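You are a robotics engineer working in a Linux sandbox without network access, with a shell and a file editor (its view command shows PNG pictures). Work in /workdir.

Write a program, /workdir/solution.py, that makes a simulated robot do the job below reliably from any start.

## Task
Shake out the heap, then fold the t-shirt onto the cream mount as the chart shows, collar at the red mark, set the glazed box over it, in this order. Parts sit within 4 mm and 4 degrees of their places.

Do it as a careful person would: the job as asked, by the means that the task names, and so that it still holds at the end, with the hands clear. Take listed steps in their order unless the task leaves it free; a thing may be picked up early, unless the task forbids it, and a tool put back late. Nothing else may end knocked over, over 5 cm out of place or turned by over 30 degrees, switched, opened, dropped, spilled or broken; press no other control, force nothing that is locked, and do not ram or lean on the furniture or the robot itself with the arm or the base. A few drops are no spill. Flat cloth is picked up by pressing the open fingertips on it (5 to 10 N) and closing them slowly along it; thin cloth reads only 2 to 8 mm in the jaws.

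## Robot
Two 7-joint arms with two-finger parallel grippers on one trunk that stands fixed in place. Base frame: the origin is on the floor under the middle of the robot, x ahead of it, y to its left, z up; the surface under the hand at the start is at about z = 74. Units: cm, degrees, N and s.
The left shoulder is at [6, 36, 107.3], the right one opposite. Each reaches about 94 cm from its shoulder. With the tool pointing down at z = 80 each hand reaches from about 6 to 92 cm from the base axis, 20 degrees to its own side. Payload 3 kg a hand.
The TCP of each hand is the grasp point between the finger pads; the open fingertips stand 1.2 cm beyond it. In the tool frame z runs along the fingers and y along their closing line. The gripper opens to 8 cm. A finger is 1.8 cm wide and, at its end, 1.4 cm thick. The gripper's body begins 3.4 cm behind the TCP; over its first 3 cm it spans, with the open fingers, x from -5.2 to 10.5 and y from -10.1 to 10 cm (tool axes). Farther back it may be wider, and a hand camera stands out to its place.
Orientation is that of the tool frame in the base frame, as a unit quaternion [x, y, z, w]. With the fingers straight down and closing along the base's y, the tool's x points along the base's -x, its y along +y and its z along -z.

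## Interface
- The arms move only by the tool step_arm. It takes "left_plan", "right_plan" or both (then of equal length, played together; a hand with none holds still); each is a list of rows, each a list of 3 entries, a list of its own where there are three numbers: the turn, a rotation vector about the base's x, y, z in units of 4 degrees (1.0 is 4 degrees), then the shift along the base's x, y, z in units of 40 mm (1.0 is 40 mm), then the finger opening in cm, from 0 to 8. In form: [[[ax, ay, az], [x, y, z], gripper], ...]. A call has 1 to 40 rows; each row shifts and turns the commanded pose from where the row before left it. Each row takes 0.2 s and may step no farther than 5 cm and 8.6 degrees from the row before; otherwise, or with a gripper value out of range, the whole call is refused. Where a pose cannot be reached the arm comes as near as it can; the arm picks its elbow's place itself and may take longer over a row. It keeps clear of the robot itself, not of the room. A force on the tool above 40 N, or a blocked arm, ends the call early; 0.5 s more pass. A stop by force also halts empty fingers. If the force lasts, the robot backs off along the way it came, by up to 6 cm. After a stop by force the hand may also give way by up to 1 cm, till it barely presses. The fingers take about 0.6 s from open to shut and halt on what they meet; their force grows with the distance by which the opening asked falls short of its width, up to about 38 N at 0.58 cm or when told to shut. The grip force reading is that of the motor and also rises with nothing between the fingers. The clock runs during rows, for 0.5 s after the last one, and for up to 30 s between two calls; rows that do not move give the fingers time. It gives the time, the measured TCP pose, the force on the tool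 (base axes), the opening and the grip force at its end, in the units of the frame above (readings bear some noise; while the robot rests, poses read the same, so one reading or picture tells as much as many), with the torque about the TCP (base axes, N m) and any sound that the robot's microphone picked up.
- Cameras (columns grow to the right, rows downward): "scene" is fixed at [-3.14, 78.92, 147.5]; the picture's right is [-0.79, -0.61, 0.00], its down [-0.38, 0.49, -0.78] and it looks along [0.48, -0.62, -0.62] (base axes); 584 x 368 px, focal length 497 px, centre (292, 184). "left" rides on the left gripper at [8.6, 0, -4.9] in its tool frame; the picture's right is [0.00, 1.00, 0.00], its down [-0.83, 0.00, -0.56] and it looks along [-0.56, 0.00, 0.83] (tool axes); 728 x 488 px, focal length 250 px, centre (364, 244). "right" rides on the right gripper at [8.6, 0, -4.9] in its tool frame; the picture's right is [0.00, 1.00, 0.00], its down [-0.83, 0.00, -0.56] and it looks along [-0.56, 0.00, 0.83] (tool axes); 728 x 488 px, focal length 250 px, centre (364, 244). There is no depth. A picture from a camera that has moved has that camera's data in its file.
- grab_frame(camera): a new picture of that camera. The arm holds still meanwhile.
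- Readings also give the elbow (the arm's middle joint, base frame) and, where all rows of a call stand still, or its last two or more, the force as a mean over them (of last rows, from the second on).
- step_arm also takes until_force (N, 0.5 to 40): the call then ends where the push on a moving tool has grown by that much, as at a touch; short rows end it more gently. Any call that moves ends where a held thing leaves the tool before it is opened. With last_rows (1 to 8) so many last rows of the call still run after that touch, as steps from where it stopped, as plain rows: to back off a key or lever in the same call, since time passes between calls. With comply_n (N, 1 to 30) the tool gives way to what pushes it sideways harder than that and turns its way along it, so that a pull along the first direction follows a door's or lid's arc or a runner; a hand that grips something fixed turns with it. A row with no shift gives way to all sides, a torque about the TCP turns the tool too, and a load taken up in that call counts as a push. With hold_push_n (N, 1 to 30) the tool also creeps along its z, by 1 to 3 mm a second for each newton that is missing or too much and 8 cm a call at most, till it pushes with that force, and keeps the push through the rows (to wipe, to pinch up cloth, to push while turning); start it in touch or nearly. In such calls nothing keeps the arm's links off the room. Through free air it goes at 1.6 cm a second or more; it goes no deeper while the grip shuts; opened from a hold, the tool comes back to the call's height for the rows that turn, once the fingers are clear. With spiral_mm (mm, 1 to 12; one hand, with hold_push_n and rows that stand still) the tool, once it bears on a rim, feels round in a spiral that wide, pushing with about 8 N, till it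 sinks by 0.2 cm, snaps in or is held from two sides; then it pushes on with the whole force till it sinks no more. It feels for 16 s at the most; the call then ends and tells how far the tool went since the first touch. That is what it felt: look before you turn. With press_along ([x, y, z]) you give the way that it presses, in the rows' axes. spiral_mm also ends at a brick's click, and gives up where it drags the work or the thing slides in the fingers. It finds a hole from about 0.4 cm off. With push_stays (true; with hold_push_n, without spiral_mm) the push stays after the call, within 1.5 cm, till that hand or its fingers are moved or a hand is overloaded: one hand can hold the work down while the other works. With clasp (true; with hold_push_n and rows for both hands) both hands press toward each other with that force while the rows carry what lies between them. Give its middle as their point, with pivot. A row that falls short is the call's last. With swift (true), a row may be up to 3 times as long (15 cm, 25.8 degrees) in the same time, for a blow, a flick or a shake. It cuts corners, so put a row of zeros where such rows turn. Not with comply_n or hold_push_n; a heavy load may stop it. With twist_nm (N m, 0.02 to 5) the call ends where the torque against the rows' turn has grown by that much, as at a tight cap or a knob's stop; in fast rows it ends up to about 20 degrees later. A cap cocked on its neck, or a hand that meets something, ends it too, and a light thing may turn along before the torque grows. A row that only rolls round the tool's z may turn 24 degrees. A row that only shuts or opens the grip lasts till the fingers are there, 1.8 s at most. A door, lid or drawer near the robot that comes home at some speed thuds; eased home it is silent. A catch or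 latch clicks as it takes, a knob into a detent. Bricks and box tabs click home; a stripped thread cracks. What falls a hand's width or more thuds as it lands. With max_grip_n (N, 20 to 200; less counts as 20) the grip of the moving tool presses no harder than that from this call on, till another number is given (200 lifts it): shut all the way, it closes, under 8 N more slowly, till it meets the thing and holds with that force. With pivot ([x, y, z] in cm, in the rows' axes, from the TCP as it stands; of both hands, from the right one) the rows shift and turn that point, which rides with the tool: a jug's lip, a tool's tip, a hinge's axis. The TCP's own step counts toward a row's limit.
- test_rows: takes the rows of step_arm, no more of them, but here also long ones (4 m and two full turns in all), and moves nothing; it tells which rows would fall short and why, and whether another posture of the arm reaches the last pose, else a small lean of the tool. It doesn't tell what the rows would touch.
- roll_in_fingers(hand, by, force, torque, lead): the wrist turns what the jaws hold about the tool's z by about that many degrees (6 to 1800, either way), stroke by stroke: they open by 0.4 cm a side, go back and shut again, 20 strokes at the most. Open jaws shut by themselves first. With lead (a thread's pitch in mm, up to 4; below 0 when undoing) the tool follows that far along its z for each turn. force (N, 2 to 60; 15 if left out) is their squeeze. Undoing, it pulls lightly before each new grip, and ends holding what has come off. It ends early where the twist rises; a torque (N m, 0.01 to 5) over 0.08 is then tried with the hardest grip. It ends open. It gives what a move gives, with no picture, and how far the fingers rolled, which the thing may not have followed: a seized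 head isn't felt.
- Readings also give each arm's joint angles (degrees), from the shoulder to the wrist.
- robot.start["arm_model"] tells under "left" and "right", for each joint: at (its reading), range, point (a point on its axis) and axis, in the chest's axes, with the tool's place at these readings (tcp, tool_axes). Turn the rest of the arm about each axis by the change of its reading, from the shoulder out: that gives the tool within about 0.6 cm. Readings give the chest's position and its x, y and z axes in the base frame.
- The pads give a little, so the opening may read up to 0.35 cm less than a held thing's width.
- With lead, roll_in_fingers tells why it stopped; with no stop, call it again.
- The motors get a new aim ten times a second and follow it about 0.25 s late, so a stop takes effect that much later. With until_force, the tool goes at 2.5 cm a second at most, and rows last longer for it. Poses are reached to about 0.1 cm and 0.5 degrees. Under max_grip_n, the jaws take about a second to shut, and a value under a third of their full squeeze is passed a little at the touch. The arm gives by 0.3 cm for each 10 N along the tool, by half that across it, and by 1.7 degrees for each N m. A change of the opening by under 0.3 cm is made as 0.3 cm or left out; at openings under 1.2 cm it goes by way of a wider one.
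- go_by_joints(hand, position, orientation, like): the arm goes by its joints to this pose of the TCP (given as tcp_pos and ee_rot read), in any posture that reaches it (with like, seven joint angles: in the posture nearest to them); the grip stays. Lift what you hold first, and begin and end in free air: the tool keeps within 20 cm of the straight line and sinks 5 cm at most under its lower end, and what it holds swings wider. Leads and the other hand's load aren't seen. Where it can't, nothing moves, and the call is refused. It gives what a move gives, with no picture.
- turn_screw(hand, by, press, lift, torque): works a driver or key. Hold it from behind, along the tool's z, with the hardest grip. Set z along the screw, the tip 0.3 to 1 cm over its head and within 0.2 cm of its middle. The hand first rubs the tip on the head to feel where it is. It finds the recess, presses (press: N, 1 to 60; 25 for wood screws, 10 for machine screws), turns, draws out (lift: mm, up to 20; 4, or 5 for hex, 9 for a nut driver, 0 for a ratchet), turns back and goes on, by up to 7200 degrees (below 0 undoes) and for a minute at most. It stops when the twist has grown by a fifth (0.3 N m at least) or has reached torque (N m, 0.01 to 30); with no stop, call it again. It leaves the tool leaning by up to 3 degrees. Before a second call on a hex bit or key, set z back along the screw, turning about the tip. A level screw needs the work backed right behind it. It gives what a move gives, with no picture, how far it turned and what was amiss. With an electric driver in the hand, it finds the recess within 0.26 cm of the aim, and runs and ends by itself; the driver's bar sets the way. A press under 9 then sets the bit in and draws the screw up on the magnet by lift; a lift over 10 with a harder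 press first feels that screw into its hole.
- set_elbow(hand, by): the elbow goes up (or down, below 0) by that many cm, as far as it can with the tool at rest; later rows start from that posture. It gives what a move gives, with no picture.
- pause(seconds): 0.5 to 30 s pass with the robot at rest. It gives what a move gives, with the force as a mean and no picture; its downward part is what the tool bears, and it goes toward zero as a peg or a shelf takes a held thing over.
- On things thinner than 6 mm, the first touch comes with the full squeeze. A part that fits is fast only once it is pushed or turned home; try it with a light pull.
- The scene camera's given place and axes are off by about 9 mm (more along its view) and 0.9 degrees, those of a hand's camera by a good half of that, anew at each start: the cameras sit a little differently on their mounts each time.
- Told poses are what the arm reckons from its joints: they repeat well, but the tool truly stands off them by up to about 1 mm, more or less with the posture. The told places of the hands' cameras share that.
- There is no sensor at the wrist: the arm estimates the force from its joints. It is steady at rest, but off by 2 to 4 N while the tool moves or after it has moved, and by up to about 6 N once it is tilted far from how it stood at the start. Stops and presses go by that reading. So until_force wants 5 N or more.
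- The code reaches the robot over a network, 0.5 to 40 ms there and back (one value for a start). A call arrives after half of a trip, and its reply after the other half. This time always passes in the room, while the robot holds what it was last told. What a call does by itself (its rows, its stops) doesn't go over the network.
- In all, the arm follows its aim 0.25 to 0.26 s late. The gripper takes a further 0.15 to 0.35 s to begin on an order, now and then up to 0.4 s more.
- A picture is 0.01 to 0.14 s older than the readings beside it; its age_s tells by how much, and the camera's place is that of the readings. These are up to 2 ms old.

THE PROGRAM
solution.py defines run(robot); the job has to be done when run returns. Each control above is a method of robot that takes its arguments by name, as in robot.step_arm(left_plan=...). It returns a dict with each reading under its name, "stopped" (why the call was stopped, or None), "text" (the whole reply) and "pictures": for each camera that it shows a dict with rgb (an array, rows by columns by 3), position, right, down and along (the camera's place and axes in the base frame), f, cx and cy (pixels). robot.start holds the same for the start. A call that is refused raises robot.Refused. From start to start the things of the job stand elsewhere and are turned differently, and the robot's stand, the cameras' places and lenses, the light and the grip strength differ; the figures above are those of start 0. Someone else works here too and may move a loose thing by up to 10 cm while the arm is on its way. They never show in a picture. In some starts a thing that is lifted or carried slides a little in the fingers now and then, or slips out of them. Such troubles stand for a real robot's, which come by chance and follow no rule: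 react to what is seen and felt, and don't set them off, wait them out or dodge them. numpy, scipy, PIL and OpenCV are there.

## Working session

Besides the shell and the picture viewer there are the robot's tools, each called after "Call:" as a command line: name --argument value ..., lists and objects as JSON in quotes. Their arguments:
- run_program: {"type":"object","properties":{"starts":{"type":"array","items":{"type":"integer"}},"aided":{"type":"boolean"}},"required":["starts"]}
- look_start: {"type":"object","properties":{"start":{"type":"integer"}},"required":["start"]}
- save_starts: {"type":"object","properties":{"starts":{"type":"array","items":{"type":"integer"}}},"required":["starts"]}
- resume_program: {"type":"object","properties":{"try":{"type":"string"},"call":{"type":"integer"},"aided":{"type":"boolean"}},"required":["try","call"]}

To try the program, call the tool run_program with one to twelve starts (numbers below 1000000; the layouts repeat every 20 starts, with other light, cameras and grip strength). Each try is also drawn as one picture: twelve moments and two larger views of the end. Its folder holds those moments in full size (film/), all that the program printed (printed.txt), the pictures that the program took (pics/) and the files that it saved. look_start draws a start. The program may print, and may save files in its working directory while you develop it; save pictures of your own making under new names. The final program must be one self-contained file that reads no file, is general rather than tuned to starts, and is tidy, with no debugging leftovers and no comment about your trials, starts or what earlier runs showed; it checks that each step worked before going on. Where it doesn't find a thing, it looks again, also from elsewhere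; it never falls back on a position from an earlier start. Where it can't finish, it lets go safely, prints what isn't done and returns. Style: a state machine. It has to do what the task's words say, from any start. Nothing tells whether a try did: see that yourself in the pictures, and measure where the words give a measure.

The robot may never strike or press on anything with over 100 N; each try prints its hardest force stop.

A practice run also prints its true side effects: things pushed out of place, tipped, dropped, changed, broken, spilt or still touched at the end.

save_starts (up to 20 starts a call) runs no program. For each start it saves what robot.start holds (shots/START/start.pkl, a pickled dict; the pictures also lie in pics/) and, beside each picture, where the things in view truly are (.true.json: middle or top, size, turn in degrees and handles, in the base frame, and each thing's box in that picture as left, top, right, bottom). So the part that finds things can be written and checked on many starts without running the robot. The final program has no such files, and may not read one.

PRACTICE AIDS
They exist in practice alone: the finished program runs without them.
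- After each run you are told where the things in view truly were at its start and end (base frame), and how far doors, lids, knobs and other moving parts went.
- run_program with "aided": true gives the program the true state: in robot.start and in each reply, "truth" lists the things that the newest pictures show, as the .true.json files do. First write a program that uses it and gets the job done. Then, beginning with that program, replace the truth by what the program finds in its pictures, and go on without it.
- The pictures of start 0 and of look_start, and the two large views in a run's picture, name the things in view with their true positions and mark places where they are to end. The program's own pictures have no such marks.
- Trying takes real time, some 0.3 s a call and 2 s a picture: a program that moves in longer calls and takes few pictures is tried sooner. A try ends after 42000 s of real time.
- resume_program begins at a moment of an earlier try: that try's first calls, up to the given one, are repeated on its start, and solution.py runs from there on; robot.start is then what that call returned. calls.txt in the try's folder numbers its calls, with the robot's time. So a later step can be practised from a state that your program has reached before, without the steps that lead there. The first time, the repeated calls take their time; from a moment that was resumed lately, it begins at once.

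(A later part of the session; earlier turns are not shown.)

```bash
cd /workdir; ls; ls runs | head -80; wc -l dev/*.py
```

```text
dev
pics
runs
shots
solution.py
start0
002_start0
003_start0
004_start0
004_start12
004_start16
004_start2
004_start5
004_start7
005_start12
005_start16
005_start23
005_start28
005_start7
006_start0
006_start1
006_start11
006_start12
006_start13
006_start16
006_start2
006_start23
006_start4
006_start6
006_start8
006_start9
  113 dev/base.py
  269 dev/exp1.py
   73 dev/exp_box.py
   73 dev/kin.py
   24 dev/m.py
  552 total
```

```bash
cd /workdir; cat dev/base.py; cat dev/exp1.py; cat dev/m.py
```

```text
import math, time, os
import numpy as np
import cv2
from scipy.spatial.transform import Rotation as Rot

HANDS = ("left", "right")
DOWN = Rot.from_quat([0, 1, 0, 0])
UP = np.array([0.0, 0.0, 1.0])


def about(axis, angle):
    return Rot.from_rotvec(np.asarray(axis, float) / np.linalg.norm(axis) * angle, degrees=True)


def tool(yaw=0.0, pitch=0.0, roll=0.0):
    """Fingers down; pitch > 0 swings the tips toward the camera's side, roll > 0 toward +y; then yaw."""
    return Rot.from_euler("ZXY", [yaw, roll, pitch], degrees=True) * DOWN


def heading(angle):
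    return np.array([math.cos(math.radians(angle)), math.sin(math.radians(angle)), 0.0])


def angle_of(v):
    return math.degrees(math.atan2(v[1], v[0]))


def wrap(angle, period=360.0, near=0.0):
    return (angle - near + period / 2) % period - period / 2 + near


class Arms:
    """Queues rows for both hands and plays them."""

    def __init__(self, robot):
        self.robot = robot
        self.state = robot.start
        self.pos, self.rot = {}, {}
        self.gap = {h: robot.start[h + "_finger_gap"] if robot.start[h + "_finger_gap"] > 2.5 else 0.0 for h in HANDS}
        self.rows = {h: [] for h in HANDS}
        self.used = set()
        self.sync(True)

    def sync(self, always):
        for h in HANDS:
            p, q = np.array(self.state[h + "_tcp_pos"], float), Rot.from_quat(self.state[h + "_ee_rot"])
            if always or np.linalg.norm(p - self.pos[h]) > 0.5 or (q * self.rot[h].inv()).magnitude() > 0.04:
                self.pos[h], self.rot[h] = p, q

    def row(self, goals):
        for h in HANDS:
            p, q, g = goals.get(h, (None, None, None))
            p = self.pos[h] if p is None else np.asarray(p, float)
            q = self.rot[h] if q is None else q
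            g = self.gap[h] if g is None else float(g)
            self.rows[h].append([((q * self.rot[h].inv()).as_rotvec(degrees=True) / 4).tolist(), ((p - self.pos[h]) / 4).tolist(), min(g, 8.0)])
            self.pos[h], self.rot[h], self.gap[h] = p, q, g
        self.used |= set(goals)
        return self

    def to(self, goals, step=9.0, turn=18.0, rows=1, ramp=False):
        legs = {}
        for h, (p, q, g) in goals.items():
            shift = np.zeros(3) if p is None else np.asarray(p, float) - self.pos[h]
            spin = np.zeros(3) if q is None else (q * self.rot[h].inv()).as_rotvec(degrees=True)
            rows = max(rows, math.ceil(np.linalg.norm(shift) / step - 1e-6), math.ceil(np.linalg.norm(spin) / turn - 1e-6))
            legs[h] = (self.pos[h], shift, self.rot[h], spin, self.gap[h], self.gap[h] if g is None else g)
        for t in np.arange(1, rows + 1) / rows:
            self.row({h: (p + t * shift, Rot.from_rotvec(t * spin, degrees=True) * q, g0 + t * (g1 - g0) if ramp else g1)
                      for h, (p, shift, q, spin, g0, g1) in legs.items()})
        return self

    def wait(self, rows):
        for _ in range(rows):
            self.row({})
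        return self

    def play(self, **options):
        rows, used = self.rows, self.used
        self.rows, self.used = {h: [] for h in HANDS}, set()
        total = len(rows["left"])
        for i in range(0, total, 40):
            part = {h + "_plan": rows[h][i:i + 40] for h in used}
            swift = any(np.linalg.norm(r[0]) > 2.14 or np.linalg.norm(r[1]) > 1.245 for v in part.values() for r in v)
            self.state = self.robot.step_arm(**part, **options, **({"swift": True} if swift else {}))
            if self.state["stopped"]:
                print("   stopped:", self.state["stopped"])
                for h in HANDS:
                    self.gap[h] = 0.0 if self.state[h + "_finger_gap"] < 1.5 else self.state[h + "_finger_gap"]
                break
        if not self.state["stopped"] and "hold_push_n" not in options:
            for h in used:
                e = np.linalg.norm(np.array(self.state[h + "_tcp_pos"]) - self.pos[h]); a = np.degrees((Rot.from_quat(self.state[h + "_ee_rot"]) * self.rot[h].inv()).magnitude())
                if e > 0.5 or a > 2.3:
                    print("   OFF", h, round(e, 2), round(a, 1), self.pos[h].round(1), self.state[h + "_joint angles"], self.state["text"][:200].split("time:")[0])
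        self.sync(bool(self.state["stopped"]) or "hold_push_n" in options)
        return not self.state["stopped"]

    def rd(self, tag, *hands):
        r = self.state
        print("t=%.1f %s" % (r["time"], tag), *["| %s %s F %s gap %.2f grip %.0f" % (h[0], r[h + "_tcp_pos"], r[h + "_contact_force"], r[h + "_finger_gap"], r[h + "_finger_force"]) for h in hands])


def thing(r, name):
    for t in r.get("truth") or []:
        if name in t["name"]:
            return t


def start_no():
    import re
    m = re.search(r"start(\d+)", os.getcwd())
    return int(m.group(1)) if m else -1

def drag_box(A, robot, c, yaw, route, after):
    best = None
    for k in range(4):
        n = yaw + 90 * k
        for flip in (0, 180):
            ty = wrap(n + 90 + flip)
            tys = [ty + y - yaw for _, y in route] + [ty]
            cost = max(abs(t - 20) for t in tys) + 0.8 * abs(wrap(n + route[-1][1] - yaw - 180)) * (1 if route[-1][0][0] > 60 else 0) + 0.8 * abs(wrap(n - 180)) * (1 if c[0] > 60 else 0)
            if best is None or cost < best[0]:
                best = (cost, n, ty, 11.8 if k % 2 == 0 else 10.3)
    _, n, ty, d = best
    g = c + d * heading(n)
    A.to({"right": ((g[0], g[1], 96), tool(ty), 4)}).to({"right": ((g[0], g[1], 83), None, 4)}, step=5).to({"right": ((g[0], g[1], 81.2), None, 4)}, step=0.9).wait(1).to({"right": (None, None, 0)}).play()
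    for c2, y2 in route:
        c1, y1 = c, yaw
        k = max(1, math.ceil(np.linalg.norm((c2 - c1)[:2]) / 2.5), math.ceil(abs(y2 - y1) / 7))
        for t in np.arange(1, k + 1) / k:
            a = (y2 - y1) * t
            g = c1 + t * (c2 - c1) + d * heading(n + a)
            A.row({"right": ((g[0], g[1], 81.3), tool(ty + a), 0)})
        n += y2 - y1; ty += y2 - y1; c, yaw = c2, y2
    A.play(); A.rd("box dragged", "right")
    A.to({"right": (None, None, 3)}).to({"right": (A.pos["right"] + [0, 0, 5], None, 3)}, step=3)
    A.to({"right": after}).play()
    box = thing(robot.grab_frame(camera="right"), "glazed")
    if box:
        return np.array(box["centre"]), wrap(box["yaw"] + 90, 180)


def sled(A, robot, m, c, yaw, alpha):
    def pose(pivot, a, yw):
        R = about(UP, yw) * about([1, 0, 0], a)
        return pivot + R.apply([0, 21.2, 7.15]), R * DOWN, 0
    p0 = c + 10.9 * heading(yaw - 90); p0[2] = 74
    g, q, _ = pose(p0, 0, yaw)
    A.to({"left": (g + [0, 0, 12], q, 4)}).to({"left": (g + [0, 0, 2], q, 4)}, step=4).to({"left": (g, q, 4)}, step=0.7).wait(1).to({"left": (None, None, 0)}).play(); A.rd("sled grip", "left")
    for a in np.linspace(0, alpha, 9)[1:]:
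        A.row({"left": pose(p0, a, yaw)})
    A.play(); A.rd("tilted", "left"); print(thing(robot.grab_frame(camera="left"), "glazed"))
    edge = m[1] - 11.1
    p1 = np.array([m[0], edge - 5, 74])
    k = math.ceil(np.linalg.norm(p1 - p0) / 1.6)
    for t in np.arange(1, k + 1) / k:
        A.row({"left": pose(p0 + t * (p1 - p0), alpha, yaw * (1 - t))})
    if not A.play(): return
    A.rd("before ramp", "left"); print(thing(robot.grab_frame(camera="left"), "glazed")); robot.grab_frame(camera="right")
    for y in np.linspace(edge - 5, edge + 0.35, 12)[1:]:
        A.row({"left": pose(np.array([m[0], y, 74 + np.clip(0.9 - (edge - y) * math.tan(math.radians(alpha)), 0, 0.9)]), alpha, 0)})
    if not A.play(): return
    A.rd("on ramp", "left"); print(thing(robot.grab_frame(camera="left"), "glazed")); robot.grab_frame(camera="right")
    for a in list(np.linspace(alpha, 3, 7)[1:]) + [2, 1.2, 0.6, 0]:
        A.row({"left": pose(np.array([m[0], edge + 0.25, 74.9]), a, 0)})
    if not A.play(): return
    A.rd("lowered", "left"); print(thing(robot.grab_frame(camera="left"), "glazed")); robot.grab_frame(camera="right")
    A.to({"left": (None, None, 3.5)}).to({"left": (A.pos["left"] + [0, 0, 5], None, None)}, step=2.5).to({"left": ((m[0] + 3, m[1], 106), tool(0, 34), 8)}).play()
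    print(thing(robot.grab_frame(camera="left"), "glazed"), m)


def to_plane(pic, uv, z):
    uv = np.asarray(uv, float)
    d = np.outer((uv[:, 0] - pic["cx"]) / pic["f"], pic["right"]) + np.outer((uv[:, 1] - pic["cy"]) / pic["f"], pic["down"]) + pic["along"]
    return pic["position"] + d * ((z - pic["position"][2]) / d[:, 2])[:, None]


VARIANTS = {"A": (0, 4.0, 1.5), "B": (90, 5.0, 2.5), "C": (0, 3.0, 3.0), "D": (90, 3.0, 3.0), "E": (90, 7.0, 2.0)}
YAW0 = {"left": -60, "right": 60}


class Cloth:
    def __init__(self, A, robot, m, variant):
        self.A, self.robot, self.m, self.variant = A, robot, m, variant
        self.t0 = time.time()

    def snap(self, *cams):
        T = None
        for c in cams:
            T = thing(self.robot.grab_frame(camera=c), "shirt") or T
        if T:
            self.T = T
            self.C = np.array(T["own_corners"]); self.neck = np.array(T["neck"]); self.mid = np.array(T["centre"])
            print("   [%d] corners %s neck %s open %s top %s" % (time.time() - self.t0, T["own_corners"], T["neck"], T["lies_open"], T["top_z"]))

    def pinch(self, spots, near=None):
        """spots: hand -> (tip, outward angle, variant)"""
        A = self.A
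        goal = {}
        for h, (tip, out, v) in spots.items():
            turn, width, inset = VARIANTS[v]
            p = np.asarray(tip, float) - inset * heading(out)
            goal[h] = (p, tool(wrap(out + 90 + turn, 180, YAW0[h] if near is None else near[h])), width)
        A.to({h: ((p[0], p[1], 84), q, w) for h, (p, q, w) in goal.items()})
        A.to({h: ((p[0], p[1], 77.5), q, w) for h, (p, q, w) in goal.items()}, step=3.5)
        A.to({h: ((p[0], p[1], 76.1), q, w) for h, (p, q, w) in goal.items()}, step=1.5).play()
        A.rd("above", *goal)
        for h in goal: self.robot.grab_frame(camera=h)
        A.to({h: (None, None, None) for h in goal}, rows=3).to({h: (None, None, 0) for h in goal}, rows=5, ramp=True).wait(1)
        try:
            A.play(hold_push_n=7)
        except self.robot.Refused as e:
            print("refused", e)
            for h, (p, q, w) in goal.items():
                A.gap[h] = w
            for h in goal:
                A.to({h: (None, None, None)}, rows=3).to({h: (None, None, 0)}, rows=5, ramp=True).wait(1).play(hold_push_n=7)
        A.rd("pinched " + "".join(v for _, _, v in spots.values()), *goal)
        self.snap(*goal)
        return all(A.state[h + "_finger_gap"] > 0.05 for h in goal)

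    def shake(self, hands):
        A = self.A
        for d in (5, -10, 10, -5):
            A.row({h: (A.pos[h] + [0, 0, d], None, None) for h in hands})
        A.wait(1)

    def look_pose(self, h, y):
        return (np.array([self.m[0] - 4, y, 98]), tool(-90 if h == "left" else 90), 6)

    def trail(self, h, other, y0, low, other_y):
        """h lifts, shakes, and lays the shirt from y0 toward its own side"""
        A = self.A
        x = self.m[0] - 4; sgn = 1 if h == "left" else -1
        q = tool(-90 * sgn)
        A.to({h: (A.pos[h] + [0, 0, 8], None, 0), other: (A.pos[other] + [0, 0, 8 if A.pos[other][2] < 90 else 0], None, None)}, step=4)
        A.to({h: ((x, y0, 123), tool(-90 * sgn, -35), 0), other: self.look_pose(other, y0 - sgn * 30)}, step=7)
        if not A.play(): return False
        A.rd("hang", h); self.snap(other, "scene")
        self.shake([h])
        if not A.play(): return False
        A.rd("shaken", h); self.snap(other)
        length = A.pos[h][2] - self.C[:, 2].min()
        print("   length", length)
        A.to({h: ((x, y0, 75 + length), None, 0)}, step=6)
        A.to({h: ((x, y0 + sgn * (length - low + 4), 74 + low), q, 0), other: self.look_pose(other, other_y)}, step=6)
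        if not A.play(): return False
        A.rd("trailed", h); self.snap(other, h)
        return True

    def far_corner(self, h):
        i = np.argmax(np.linalg.norm(self.C[:, :2] - self.A.pos[h][:2], axis=1))
        return i, self.C[i], angle_of(self.C[i] - self.mid)

    def spread(self, span, drop, yc, x_far):
        A = self.A
        A.to({h: (A.pos[h] + [0, 0, 6], None, 0) for h in HANDS}, step=3)
        pose = lambda x, z, w=span: {h: ((x, yc + s * w / 2, z), tool(-90 * s), 0) for h, s in zip(HANDS, (1, -1))}
        A.to(pose(x_far - 6, 74 + drop + 10), step=7)
        if not A.play(): return False
        A.rd("spread %.1f" % span, *HANDS); self.snap("left", "right", "scene")
        self.shake(HANDS)
        if not A.play(): return False
        A.rd("shaken", *HANDS); self.snap("scene")
        drop = A.pos["left"][2] - min(self.C[:, 2].min(), self.neck[2]); print("   drop", drop)
        A.to(pose(x_far, 74 + drop + 2), step=5)
        A.to(pose(max(x_far - drop - 1, self.m[0] - 21.5), 77), step=4.5)
        if not A.play(): return False
        A.rd("laid", *HANDS)
        return True

    def let_go(self, hands, yc):
        A = self.A
        A.to({h: (None, None, 3.5) for h in hands})
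        A.to({h: (A.pos[h] + [0, 0, 7], None, None) for h in hands}, step=3.5)
        if len(hands) == 2:
            A.to({"left": ((self.m[0] - 6, yc + 14, 106), tool(0, 20), 8), "right": ((self.m[0] - 6, yc - 14, 106), tool(0, 20), 8)})
        else:
            A.to({h: ((self.m[0] - 10, A.pos[h][1], 102), tool(0, 10), 8) for h in hands})
        A.play(); A.rd("let go"); self.snap(*hands)

    def frame(self):
        o = self.C[:2].mean(0); u = self.neck - o; u[2] = 0; L = np.linalg.norm(u); u /= L
        return o, u, np.cross(UP, u), L

    def fold(self, spots, origin, normal, roll, near):
        A = self.A
        if not self.pinch(spots, near): return False
        start = {h: (A.pos[h].copy(), A.rot[h]) for h in spots}
        axis = np.cross(normal, UP)
        n = max(8, int(max(np.dot(p - origin, normal) for p, _ in start.values()) * 1.0))
        for t in np.arange(1, n + 1) / n:
            g = {}
            for h, (p, q) in start.items():
                r = np.dot(p - origin, normal)
                g[h] = (p + normal * r * (math.cos(math.pi * t) - 1) + UP * (0.8 * r * math.sin(math.pi * t) + (1.2 + roll / 45) * min(1, 3 * t)), about(axis, roll * t) * q, 0)
            A.row(g)
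        ok = A.play(); A.rd("folded", *spots); self.snap(*spots, "scene")
        return ok


def run(robot):
    A = Arms(robot)
    s = start_no()
    A.to({"left": ((48, 48, 108), tool(0, 34), 8), "right": ((50, -8, 110), tool(0, 25), 8)}).play()
    box = thing(robot.grab_frame(camera="right"), "glazed")
    r = robot.grab_frame(camera="left")
    m = np.array(thing(r, "cream")["centre"]); heap = thing(r, "shirt")
    c = np.array(box["centre"]); yaw = wrap(box["yaw"] + 90, 180)
    if s in (12, 16, 23):
        hc = heap["centre"]
        A.to({"left": ((hc[0], hc[1], 90), tool(0), 6)}).to({"left": ((hc[0], hc[1], 77.5), None, 6)}, step=4).to({"left": (None, None, 0)})
        A.to({"left": ((hc[0], hc[1], 103), None, 0)}).to({"left": ((m[0] + 27, m[1] + 8, 103), None, 0)}).to({"left": ((m[0] + 27, m[1] + 8, 86), None, 0)}).to({"left": (None, None, 6)})
        A.to({"left": ((m[0], m[1], 108), None, 6)}).play(); A.rd("heap away"); t0 = time.time()
        for _ in range(4):
            robot.pause(seconds=1); print("pause took", time.time() - t0); t0 = time.time()
        c, yaw = drag_box(A, robot, c, yaw, [(m + [-2, -70, 0], yaw), (m + [-2, -71, 0], 0), (m + [-1, -52, 0], 0)], ((m[0] - 4, m[1] - 72, 100), tool(80, -10), 8))
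        sled(A, robot, m, c, yaw, {12: 18, 16: 14, 23: 22}[s])
        return
    v = {0: "B", 1: "B", 6: "B", 8: "E", 2: "E", 9: "A", 11: "C", 4: "D", 13: "A"}[s]
    K = Cloth(A, robot, m, v)
    yc = m[1] - 52 if m[1] < 60 else 10
    drag_box(A, robot, c, yaw, [(m + [-2, -70, 0], yaw), (m + [-2, -71, 0], 0), (m + [-2, -73.5, 0], 0), (m + [27.5, -73.5, 0], 0)], K.look_pose("right", yc - 22))
    K.snap("right", "left")
    x_far = m[0] + 11
    # first pinch
    hc = np.array(heap["centre"])
    if s in (0, 1, 6, 8):
        tip, out = hc, 0
        A.to({"left": ((hc[0], hc[1], 90), tool(-60), 3)}).to({"left": ((hc[0], hc[1], 77.5), None, 3)}, step=4).to({"left": (None, None, 0)}).play(); A.rd("heap", "left")
    else:
        cs = np.array(heap["corners"]); cs = cs[cs[:, 0] < m[0] + 8]
        tip = cs[np.argmax(np.linalg.norm((cs - hc)[:, :2], axis=1))]
        A.to({"left": ((hc[0], hc[1], 96), None, 5)})
        if not K.pinch({"left": (tip, angle_of(tip - hc), "B")}): return
    if not K.trail("left", "right", yc - 2, 12, yc - 18): return
    i1, tip, out = K.far_corner("left"); print("corner", i1)
    if not K.pinch({"right": (tip, out, v)}):
        A.to({"right": (A.pos["right"] + [0, 0, 3], None, 5)})
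        if not K.pinch({"right": (K.C[i1], out, "B")}): return
    A.to({"left": (None, None, 4)})
    if not K.trail("right", "left", yc + 18, 5, yc + 32): return
    i2, tip, out = K.far_corner("right"); print("corner", i2)
    if not K.pinch({"left": (tip, out, v)}):
        A.to({"left": (A.pos["left"] + [0, 0, 3], None, 5)})
        if not K.pinch({"left": (K.C[i2], out, "B")}): return
    span = np.linalg.norm(A.pos["left"] - A.pos["right"]) + 1
    if not K.spread(span, 28, yc, x_far): return
    held = {"right": i1, "left": i2}
    sleeves = [h for h in HANDS if held[h] >= 2]
    if len(sleeves) == 1:
        keep = sleeves[0]; free = "left" if keep == "right" else "right"
        K.let_go([free], yc)
        tip = K.C[5 - held[keep]]
        if not K.pinch({free: (tip, angle_of(tip - K.mid), v)}): return
        span = max(np.linalg.norm(A.pos["left"] - A.pos["right"]), 33)
        if not K.spread(span, 30, yc, x_far + 1): return
    K.let_go(HANDS, yc)
    if s in (0, 1, 2, 9, 4, 11) or K.T["lies_open"] < 0.8:
        hem = sorted(K.C[:2], key=lambda p: -p[1]); along = angle_of(hem[0] - hem[1])
        up = angle_of(hem[0] + hem[1] - 2 * K.mid)
        if not K.pinch({"left": (hem[0], up + wrap(along - up) / 2, v), "right": (hem[1], up + wrap(along + 180 - up) / 2, v)}, {"left": -45, "right": 45}): return
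        span = max(np.linalg.norm(A.pos["left"] - A.pos["right"]), 21)
        if not K.spread(span, 36, yc, x_far + 2): return
        K.let_go(HANDS, yc)
    if K.T["lies_open"] < 0.7: return
    roll = 35 if s in (0, 2, 4, 6, 1) else 0
    o, u, w, L = K.frame()
    for side in (1, -1):
        n = w * np.sign(w[1]) * side
        hem = max(K.C[:2], key=lambda p: np.dot(p - o, n)); sl = max(K.C[2:], key=lambda p: np.dot(p - o, n))
        pts = sorted([hem + 2.5 * u, sl - 2.5 * u - 1.0 * n], key=lambda p: -p[0])
        own, other = ("left", "right") if side == 1 else ("right", "left")
        fv = "C" if v in "CD" or s == 1 else "A"
        if not K.fold({own: (pts[0], angle_of(n), fv), other: (pts[1], angle_of(n), fv)}, o + 7.3 * n, n, roll, {"left": 0, "right": 0}): return
        K.let_go(HANDS, yc)
    # far end toward the robot
    n = u * np.sign(u[0]); mid = o + u * L / 2; wl = w * np.sign(w[1])
    end = mid + n * (L / 2 - (1.0 if u[0] > 0 else 0))
    if not K.fold({"left": (end + 6 * wl, angle_of(n), fv), "right": (end - 6 * wl, angle_of(n), fv)}, mid, n, roll, {"left": -90, "right": 90}): return
    K.let_go(HANDS, yc)
#!/usr/bin/env python3
"""montage: m.py RUNPREFIX [cols] [scale] [filters...]"""
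import sys, glob, os
from PIL import Image, ImageDraw
d = sorted(glob.glob(f'/workdir/runs/{sys.argv[1]}*'))[-1]
cols = int(sys.argv[2]) if len(sys.argv) > 2 else 3
sc = float(sys.argv[3]) if len(sys.argv) > 3 else 0.7
fs = sorted(f for f in glob.glob(d + '/pics/*.png') if not os.path.basename(f).startswith('000'))
if len(sys.argv) > 4:
    a = sys.argv[4:]
    if ':' in a[0]:
        lo, hi = a[0].split(':'); fs = fs[int(lo) if lo else None:int(hi) if hi else None]
    else:
        fs = [f for f in sorted(glob.glob(d + '/pics/*.png') + glob.glob(d + '/*.png')+ glob.glob(d + '/*.jpg')) if any(k in os.path.basename(f) for k in a)]
w, h = int(728 * sc), int(488 * sc)
W = Image.new('RGB', (w * cols, h * ((len(fs) + cols - 1) // cols)))
for i, f in enumerate(fs):
    im = Image.open(f).convert('RGB')
    if 'left' in f or 'right' in f: im = im.rotate(180)
    k = min(w / im.width, h / im.height)
    im = im.resize((int(im.width * k), int(im.height * k)), Image.LANCZOS)
    ImageDraw.Draw(im).text((3, 3), os.path.basename(f), fill=(255, 0, 255))
    W.paste(im, ((i % cols) * w, (i // cols) * h))
W.save('/workdir/pics/t.png'); print(d, len(fs))
```

```bash
cd /workdir; cat runs/006_start9/printed.txt | cut -c1-260; ls runs/006_start9 runs/006_start9/pics | head -120; cat runs/006_start9/calls.txt | cut -c1-120 | head -100
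```

```text
t=10.0 box dragged | r [64.64, -9.9, 81.33] F [1.1, -1.0, -0.3] gap 1.20 grip 31
   [43] corners [[45.2, 25.8, 74.2], [49.3, 26.6, 74.2], [58.1, 23.6, 74.5], [46.9, 37.7, 74.1]] neck [58.4, 33.6, 75.0] open 0.24 top 84.7
t=17.0 above | l [46.62, 36.8, 76.11] F [1.2, 1.2, -1.4] gap 5.01 grip 0
t=25.1 pinched B | l [46.65, 36.84, 75.45] F [0.7, -0.2, 5.8] gap 0.40 grip 21
   [535] corners [[45.2, 25.8, 74.2], [49.3, 26.6, 74.2], [58.1, 23.6, 74.6], [46.4, 37.5, 74.8]] neck [58.2, 33.8, 75.0] open 0.22 top 84.3
t=27.5 hang | l [44.9, 8.05, 122.67] F [0.5, 0.7, -0.5] gap 0.39 grip 21
   [670] corners [[51.8, 6.5, 101.6], [38.2, 3.1, 88.4], [47.0, 1.2, 89.7], [44.9, 8.2, 121.7]] neck [50.2, 3.9, 107.9] open 0.16 top 124.1
t=29.0 shaken | l [44.9, 7.97, 122.72] F [1.7, 0.4, -0.5] gap 0.39 grip 21
   [731] corners [[51.5, 7.3, 101.3], [38.6, 7.8, 87.8], [45.9, 8.0, 89.4], [44.9, 8.2, 121.7]] neck [49.1, 5.2, 107.5] open 0.15 top 124.1
   length 35.2
t=32.3 trailed | l [44.9, 35.2, 85.62] F [0.3, -0.3, -1.5] gap 0.39 grip 21
   [865] corners [[44.2, 25.2, 75.0], [39.0, 8.3, 74.2], [45.8, 6.6, 74.1], [45.0, 35.9, 84.9]] neck [45.2, 25.1, 74.7] open 0.37 top 86.5
corner 2
t=34.4 above | r [45.45, 8.01, 76.13] F [0.6, 0.3, 1.2] gap 3.99 grip 0
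t=42.5 pinched A | r [45.53, 8.07, 75.58] F [0.9, -0.1, 7.1] gap 0.79 grip 7
   [1289] corners [[44.3, 25.4, 75.0], [39.1, 8.1, 74.2], [45.4, 8.0, 74.1], [45.0, 35.9, 85.0]] neck [44.7, 23.8, 74.8] open 0.38 top 86.6
   OFF right 0.51 0.3 [ 45.  28. 123.] [53.8, 18.4, 1.8, 82.0, 23.4, 51.9, -44.6] 
t=46.2 hang | r [44.91, 27.84, 122.52] F [-0.6, 0.4, 0.5] gap 0.75 grip 7
   [1515] corners [[41.2, 25.0, 91.5], [48.0, 23.5, 105.9], [45.1, 28.6, 121.2], [44.1, 34.7, 91.1]] neck [50.2, 30.5, 106.9] open 0.15 top 124.1
t=48.4 shaken | r [44.93, 28.0, 122.45] F [-0.8, 0.4, 2.0] gap 0.75 grip 7
   [1638] corners [[42.8, 24.4, 91.3], [47.9, 23.4, 105.9], [45.1, 28.8, 121.1], [43.8, 33.1, 90.7]] neck [49.4, 30.6, 106.3] open 0.14 top 124.0
   length 31.819999999999993
t=51.7 trailed | r [44.97, -2.55, 79.09] F [0.5, -0.8, -0.1] gap 0.75 grip 6
   [1834] corners [[45.6, 18.0, 74.2], [45.2, 4.9, 74.1], [45.2, -2.7, 77.5], [49.7, 26.2, 74.4]] neck [45.3, 11.2, 74.6] open 0.37 top 79.6
corner 3
t=53.9 above | l [49.28, 24.75, 76.0] F [1.7, 0.0, -1.6] gap 3.99 grip 0
t=56.4 pinched A | l [49.4, 24.71, 75.44] F [0.1, -0.9, 5.6] gap 0.33 grip 32
   [2172] corners [[45.6, 18.7, 74.2], [45.2, 5.0, 74.1], [45.2, -2.7, 77.5], [50.0, 24.6, 74.1]] neck [45.7, 11.9, 74.5] open 0.37 top 79.6
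t=58.3 spread 28.9 | l [53.86, 24.51, 111.62] F [1.1, -0.8, -0.7] gap 0.31 grip 31 | r [54.06, -4.44, 111.98] F [0.0, 1.5, -0.4] gap 0.75 grip 7
   [2335] corners [[52.9, 14.7, 90.3], [53.7, -8.2, 95.8], [54.2, -4.6, 110.4], [53.9, 23.8, 110.3]] neck [52.3, 8.4, 100.9] open 0.18 top 112.5
t=60.6 shaken | l [53.9, 24.48, 111.64] F [-0.6, -0.7, -1.9] gap 0.31 grip 31 | r [54.06, -4.54, 111.83] F [1.6, 0.9, 1.1] gap 0.75 grip 7
   [2490] corners [[52.6, 14.6, 90.0], [53.7, -8.5, 95.5], [54.2, -4.7, 110.2], [53.9, 23.8, 110.3]] neck [52.8, 8.3, 100.6] open 0.19 top 112.4
   drop 22.0
t=64.0 laid | l [36.85, 24.48, 76.69] F [0.7, 1.6, -0.5] gap 0.31 grip 31 | r [36.96, -4.51, 76.92] F [0.2, 2.0, 0.0] gap 0.77 grip 6
t=67.0 let go
   [2838] corners [[55.2, 15.5, 74.7], [49.8, -8.5, 74.5], [37.3, -4.6, 75.6], [38.0, 24.4, 75.5]] neck [45.7, 8.2, 74.6] open 0.56 top 78.5
t=69.0 above | l [53.82, 14.73, 75.82] F [-1.1, 1.1, -0.7] gap 4.00 grip 0 | r [49.07, -7.3, 75.99] F [0.1, -0.5, 0.1] gap 3.96 grip 0
t=71.7 pinched AA | l [53.81, 14.59, 75.41] F [-0.6, -3.2, 6.3] gap 0.25 grip 28 | r [49.07, -7.08, 75.35] F [-0.4, 2.2, 8.2] gap 0.38 grip 26
   [3013] corners [[53.8, 14.6, 74.9], [48.7, -7.4, 75.1], [38.5, -4.5, 75.6], [38.5, 24.5, 75.2]] neck [47.5, 8.0, 74.6] open 0.53 top 78.5
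t=73.8 spread 22.2 | l [56.05, 21.2, 119.61] F [1.0, -0.9, -2.0] gap 0.25 grip 27 | r [55.94, -1.36, 119.75] F [2.7, 2.8, -0.3] gap 0.36 grip 27
   [3109] corners [[56.1, 21.2, 119.0], [56.1, -1.9, 119.4], [59.4, -6.9, 95.2], [58.3, 22.4, 92.2]] neck [59.9, 6.2, 89.1] open 0.15 top 121.1
t=76.1 shaken | l [55.94, 21.24, 119.59] F [0.5, -1.0, -1.9] gap 0.25 grip 27 | r [55.99, -1.28, 119.61] F [0.4, 0.4, 0.7] gap 0.36 grip 26
   [3146] corners [[56.0, 21.2, 119.0], [56.1, -1.8, 119.4], [57.8, -5.6, 94.7], [58.2, 21.7, 92.1]] neck [56.8, 6.3, 88.6] open 0.14 top 121.0
   drop 31.400000000000006
t=80.3 laid | l [29.59, 21.29, 76.69] F [-0.3, -0.9, -2.3] gap 0.25 grip 28 | r [29.52, -1.29, 76.67] F [0.0, 1.4, 0.6] gap 0.36 grip 26
   OFF right 29.34 91.6 [ 43.  -4. 106.] [66.5, 14.2, -8.9, 151.8, 7.4, 14.1, -39.2] 
   OFF left 29.99 91.3 [ 43.  24. 106.] [-7.5, 6.1, 25.3, 171.8, -50.0, 3.8, -22.0] 
t=82.5 let go
   [3245] corners [[28.5, 21.2, 75.7], [30.3, -0.8, 76.0], [49.6, -11.9, 74.8], [53.1, 26.6, 74.4]] neck [58.6, 6.5, 74.3] open 0.91 top 77.4
   stopped: stopped in row 5 (left hand): the arm was blocked (arm near the other arm); the commanded pose is now the measured one
t=83.9 above | l [39.4, 22.86, 81.38] F [0.5, 1.1, -2.1] gap 4.06 grip 0 | r [30.16, 8.67, 81.95] F [0.0, 0.8, 0.2] gap 3.96 grip 0
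t=87.4 pinched AA | l [39.39, 22.73, 79.27] F [0.4, 0.6, -0.2] gap 0.00 grip 24 | r [30.22, 8.48, 79.34] F [0.0, -1.0, -0.8] gap 0.00 grip 22
   [3263] corners [[28.5, 21.1, 75.8], [30.3, -0.8, 76.0], [49.6, -11.9, 74.8], [53.1, 26.6, 74.4]] neck [58.6, 6.5, 74.3] open 0.91 top 77.4
runs/006_start9:
calls.txt
film
film.png
pics
printed.txt
solution.py

runs/006_start9/pics:
000_left.json
000_left.png
000_right.json
000_right.png
000_scene.json
000_scene.png
002_right.json
002_right.png
003_left.json
003_left.png
008_right.json
008_right.png
009_right.json
009_right.png
010_left.json
010_left.png
013_left.json
013_left.png
016_left.json
016_left.png
018_right.json
018_right.png
019_scene.json
019_scene.png
021_right.json
021_right.png
023_right.json
023_right.png
024_left.json
024_left.png
027_right.json
027_right.png
030_right.json
030_right.png
032_left.json
032_left.png
033_scene.json
033_scene.png
035_left.json
035_left.png
038_left.json
038_left.png
039_right.json
039_right.png
041_left.json
041_left.png
043_left.json
043_left.png
046_left.json
046_left.png
047_right.json
047_right.png
048_scene.json
048_scene.png
050_scene.json
050_scene.png
054_left.json
054_left.png
055_right.json
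055_right.png
057_left.json
057_left.png
058_right.json
058_right.png
060_left.json
060_left.png
061_right.json
061_right.png
064_left.json
064_left.png
065_right.json
065_right.png
066_scene.json
066_scene.png
068_scene.json
068_scene.png
072_left.json
072_left.png
073_right.json
073_right.png
075_left.json
075_left.png
076_right.json
076_right.png
078_left.json
078_left.png
079_right.json
079_right.png
1 0.9 s step_arm
2 0.9 s grab_frame
3 1.0 s grab_frame
4 3.8 s step_arm
5 10.0 s step_arm
6 14.3 s step_arm
7 14.3 s grab_frame
8 14.3 s grab_frame
9 14.3 s grab_frame
10 17.0 s step_arm
11 17.0 s grab_frame
12 25.1 s step_arm
13 25.1 s grab_frame
14 27.5 s step_arm
15 27.5 s grab_frame
16 27.5 s grab_frame
17 29.0 s step_arm
18 29.0 s grab_frame
19 32.3 s step_arm
20 32.3 s grab_frame
21 32.3 s grab_frame
22 34.4 s step_arm
23 34.4 s grab_frame
24 42.5 s step_arm
25 42.5 s grab_frame
26 46.2 s step_arm
27 46.2 s grab_frame
28 46.2 s grab_frame
29 48.4 s step_arm
30 48.5 s grab_frame
31 51.7 s step_arm
32 51.7 s grab_frame
33 51.7 s grab_frame
34 53.9 s step_arm
35 53.9 s grab_frame
36 56.4 s step_arm
37 56.4 s grab_frame
38 58.3 s step_arm
39 58.3 s grab_frame
40 58.3 s grab_frame
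41 58.3 s grab_frame
42 60.6 s step_arm
43 60.6 s grab_frame
44 64.0 s step_arm
45 67.0 s step_arm
46 67.0 s grab_frame
47 67.0 s grab_frame
48 69.0 s step_arm
49 69.0 s grab_frame
50 69.0 s grab_frame
51 71.7 s step_arm
52 71.7 s grab_frame
53 71.7 s grab_frame
54 73.8 s step_arm
55 73.8 s grab_frame
56 73.8 s grab_frame
57 73.8 s grab_frame
58 76.1 s step_arm
59 76.1 s grab_frame
60 80.3 s step_arm
61 82.5 s step_arm
62 82.5 s grab_frame
63 82.5 s grab_frame
64 83.9 s step_arm
65 83.9 s grab_frame
66 83.9 s grab_frame
67 87.4 s step_arm
68 87.4 s grab_frame
69 87.4 s grab_frame
```

```bash
cd /workdir; python3 dev/m.py 006_start9 4 0.62 2:22; cp pics/t.png pics/a.png; python3 dev/m.py 006_start9 4 0.62 22:42; cp pics/t.png pics/b.png
```

```text
/workdir/runs/006_start9 20
/workdir/runs/006_start9 19
```

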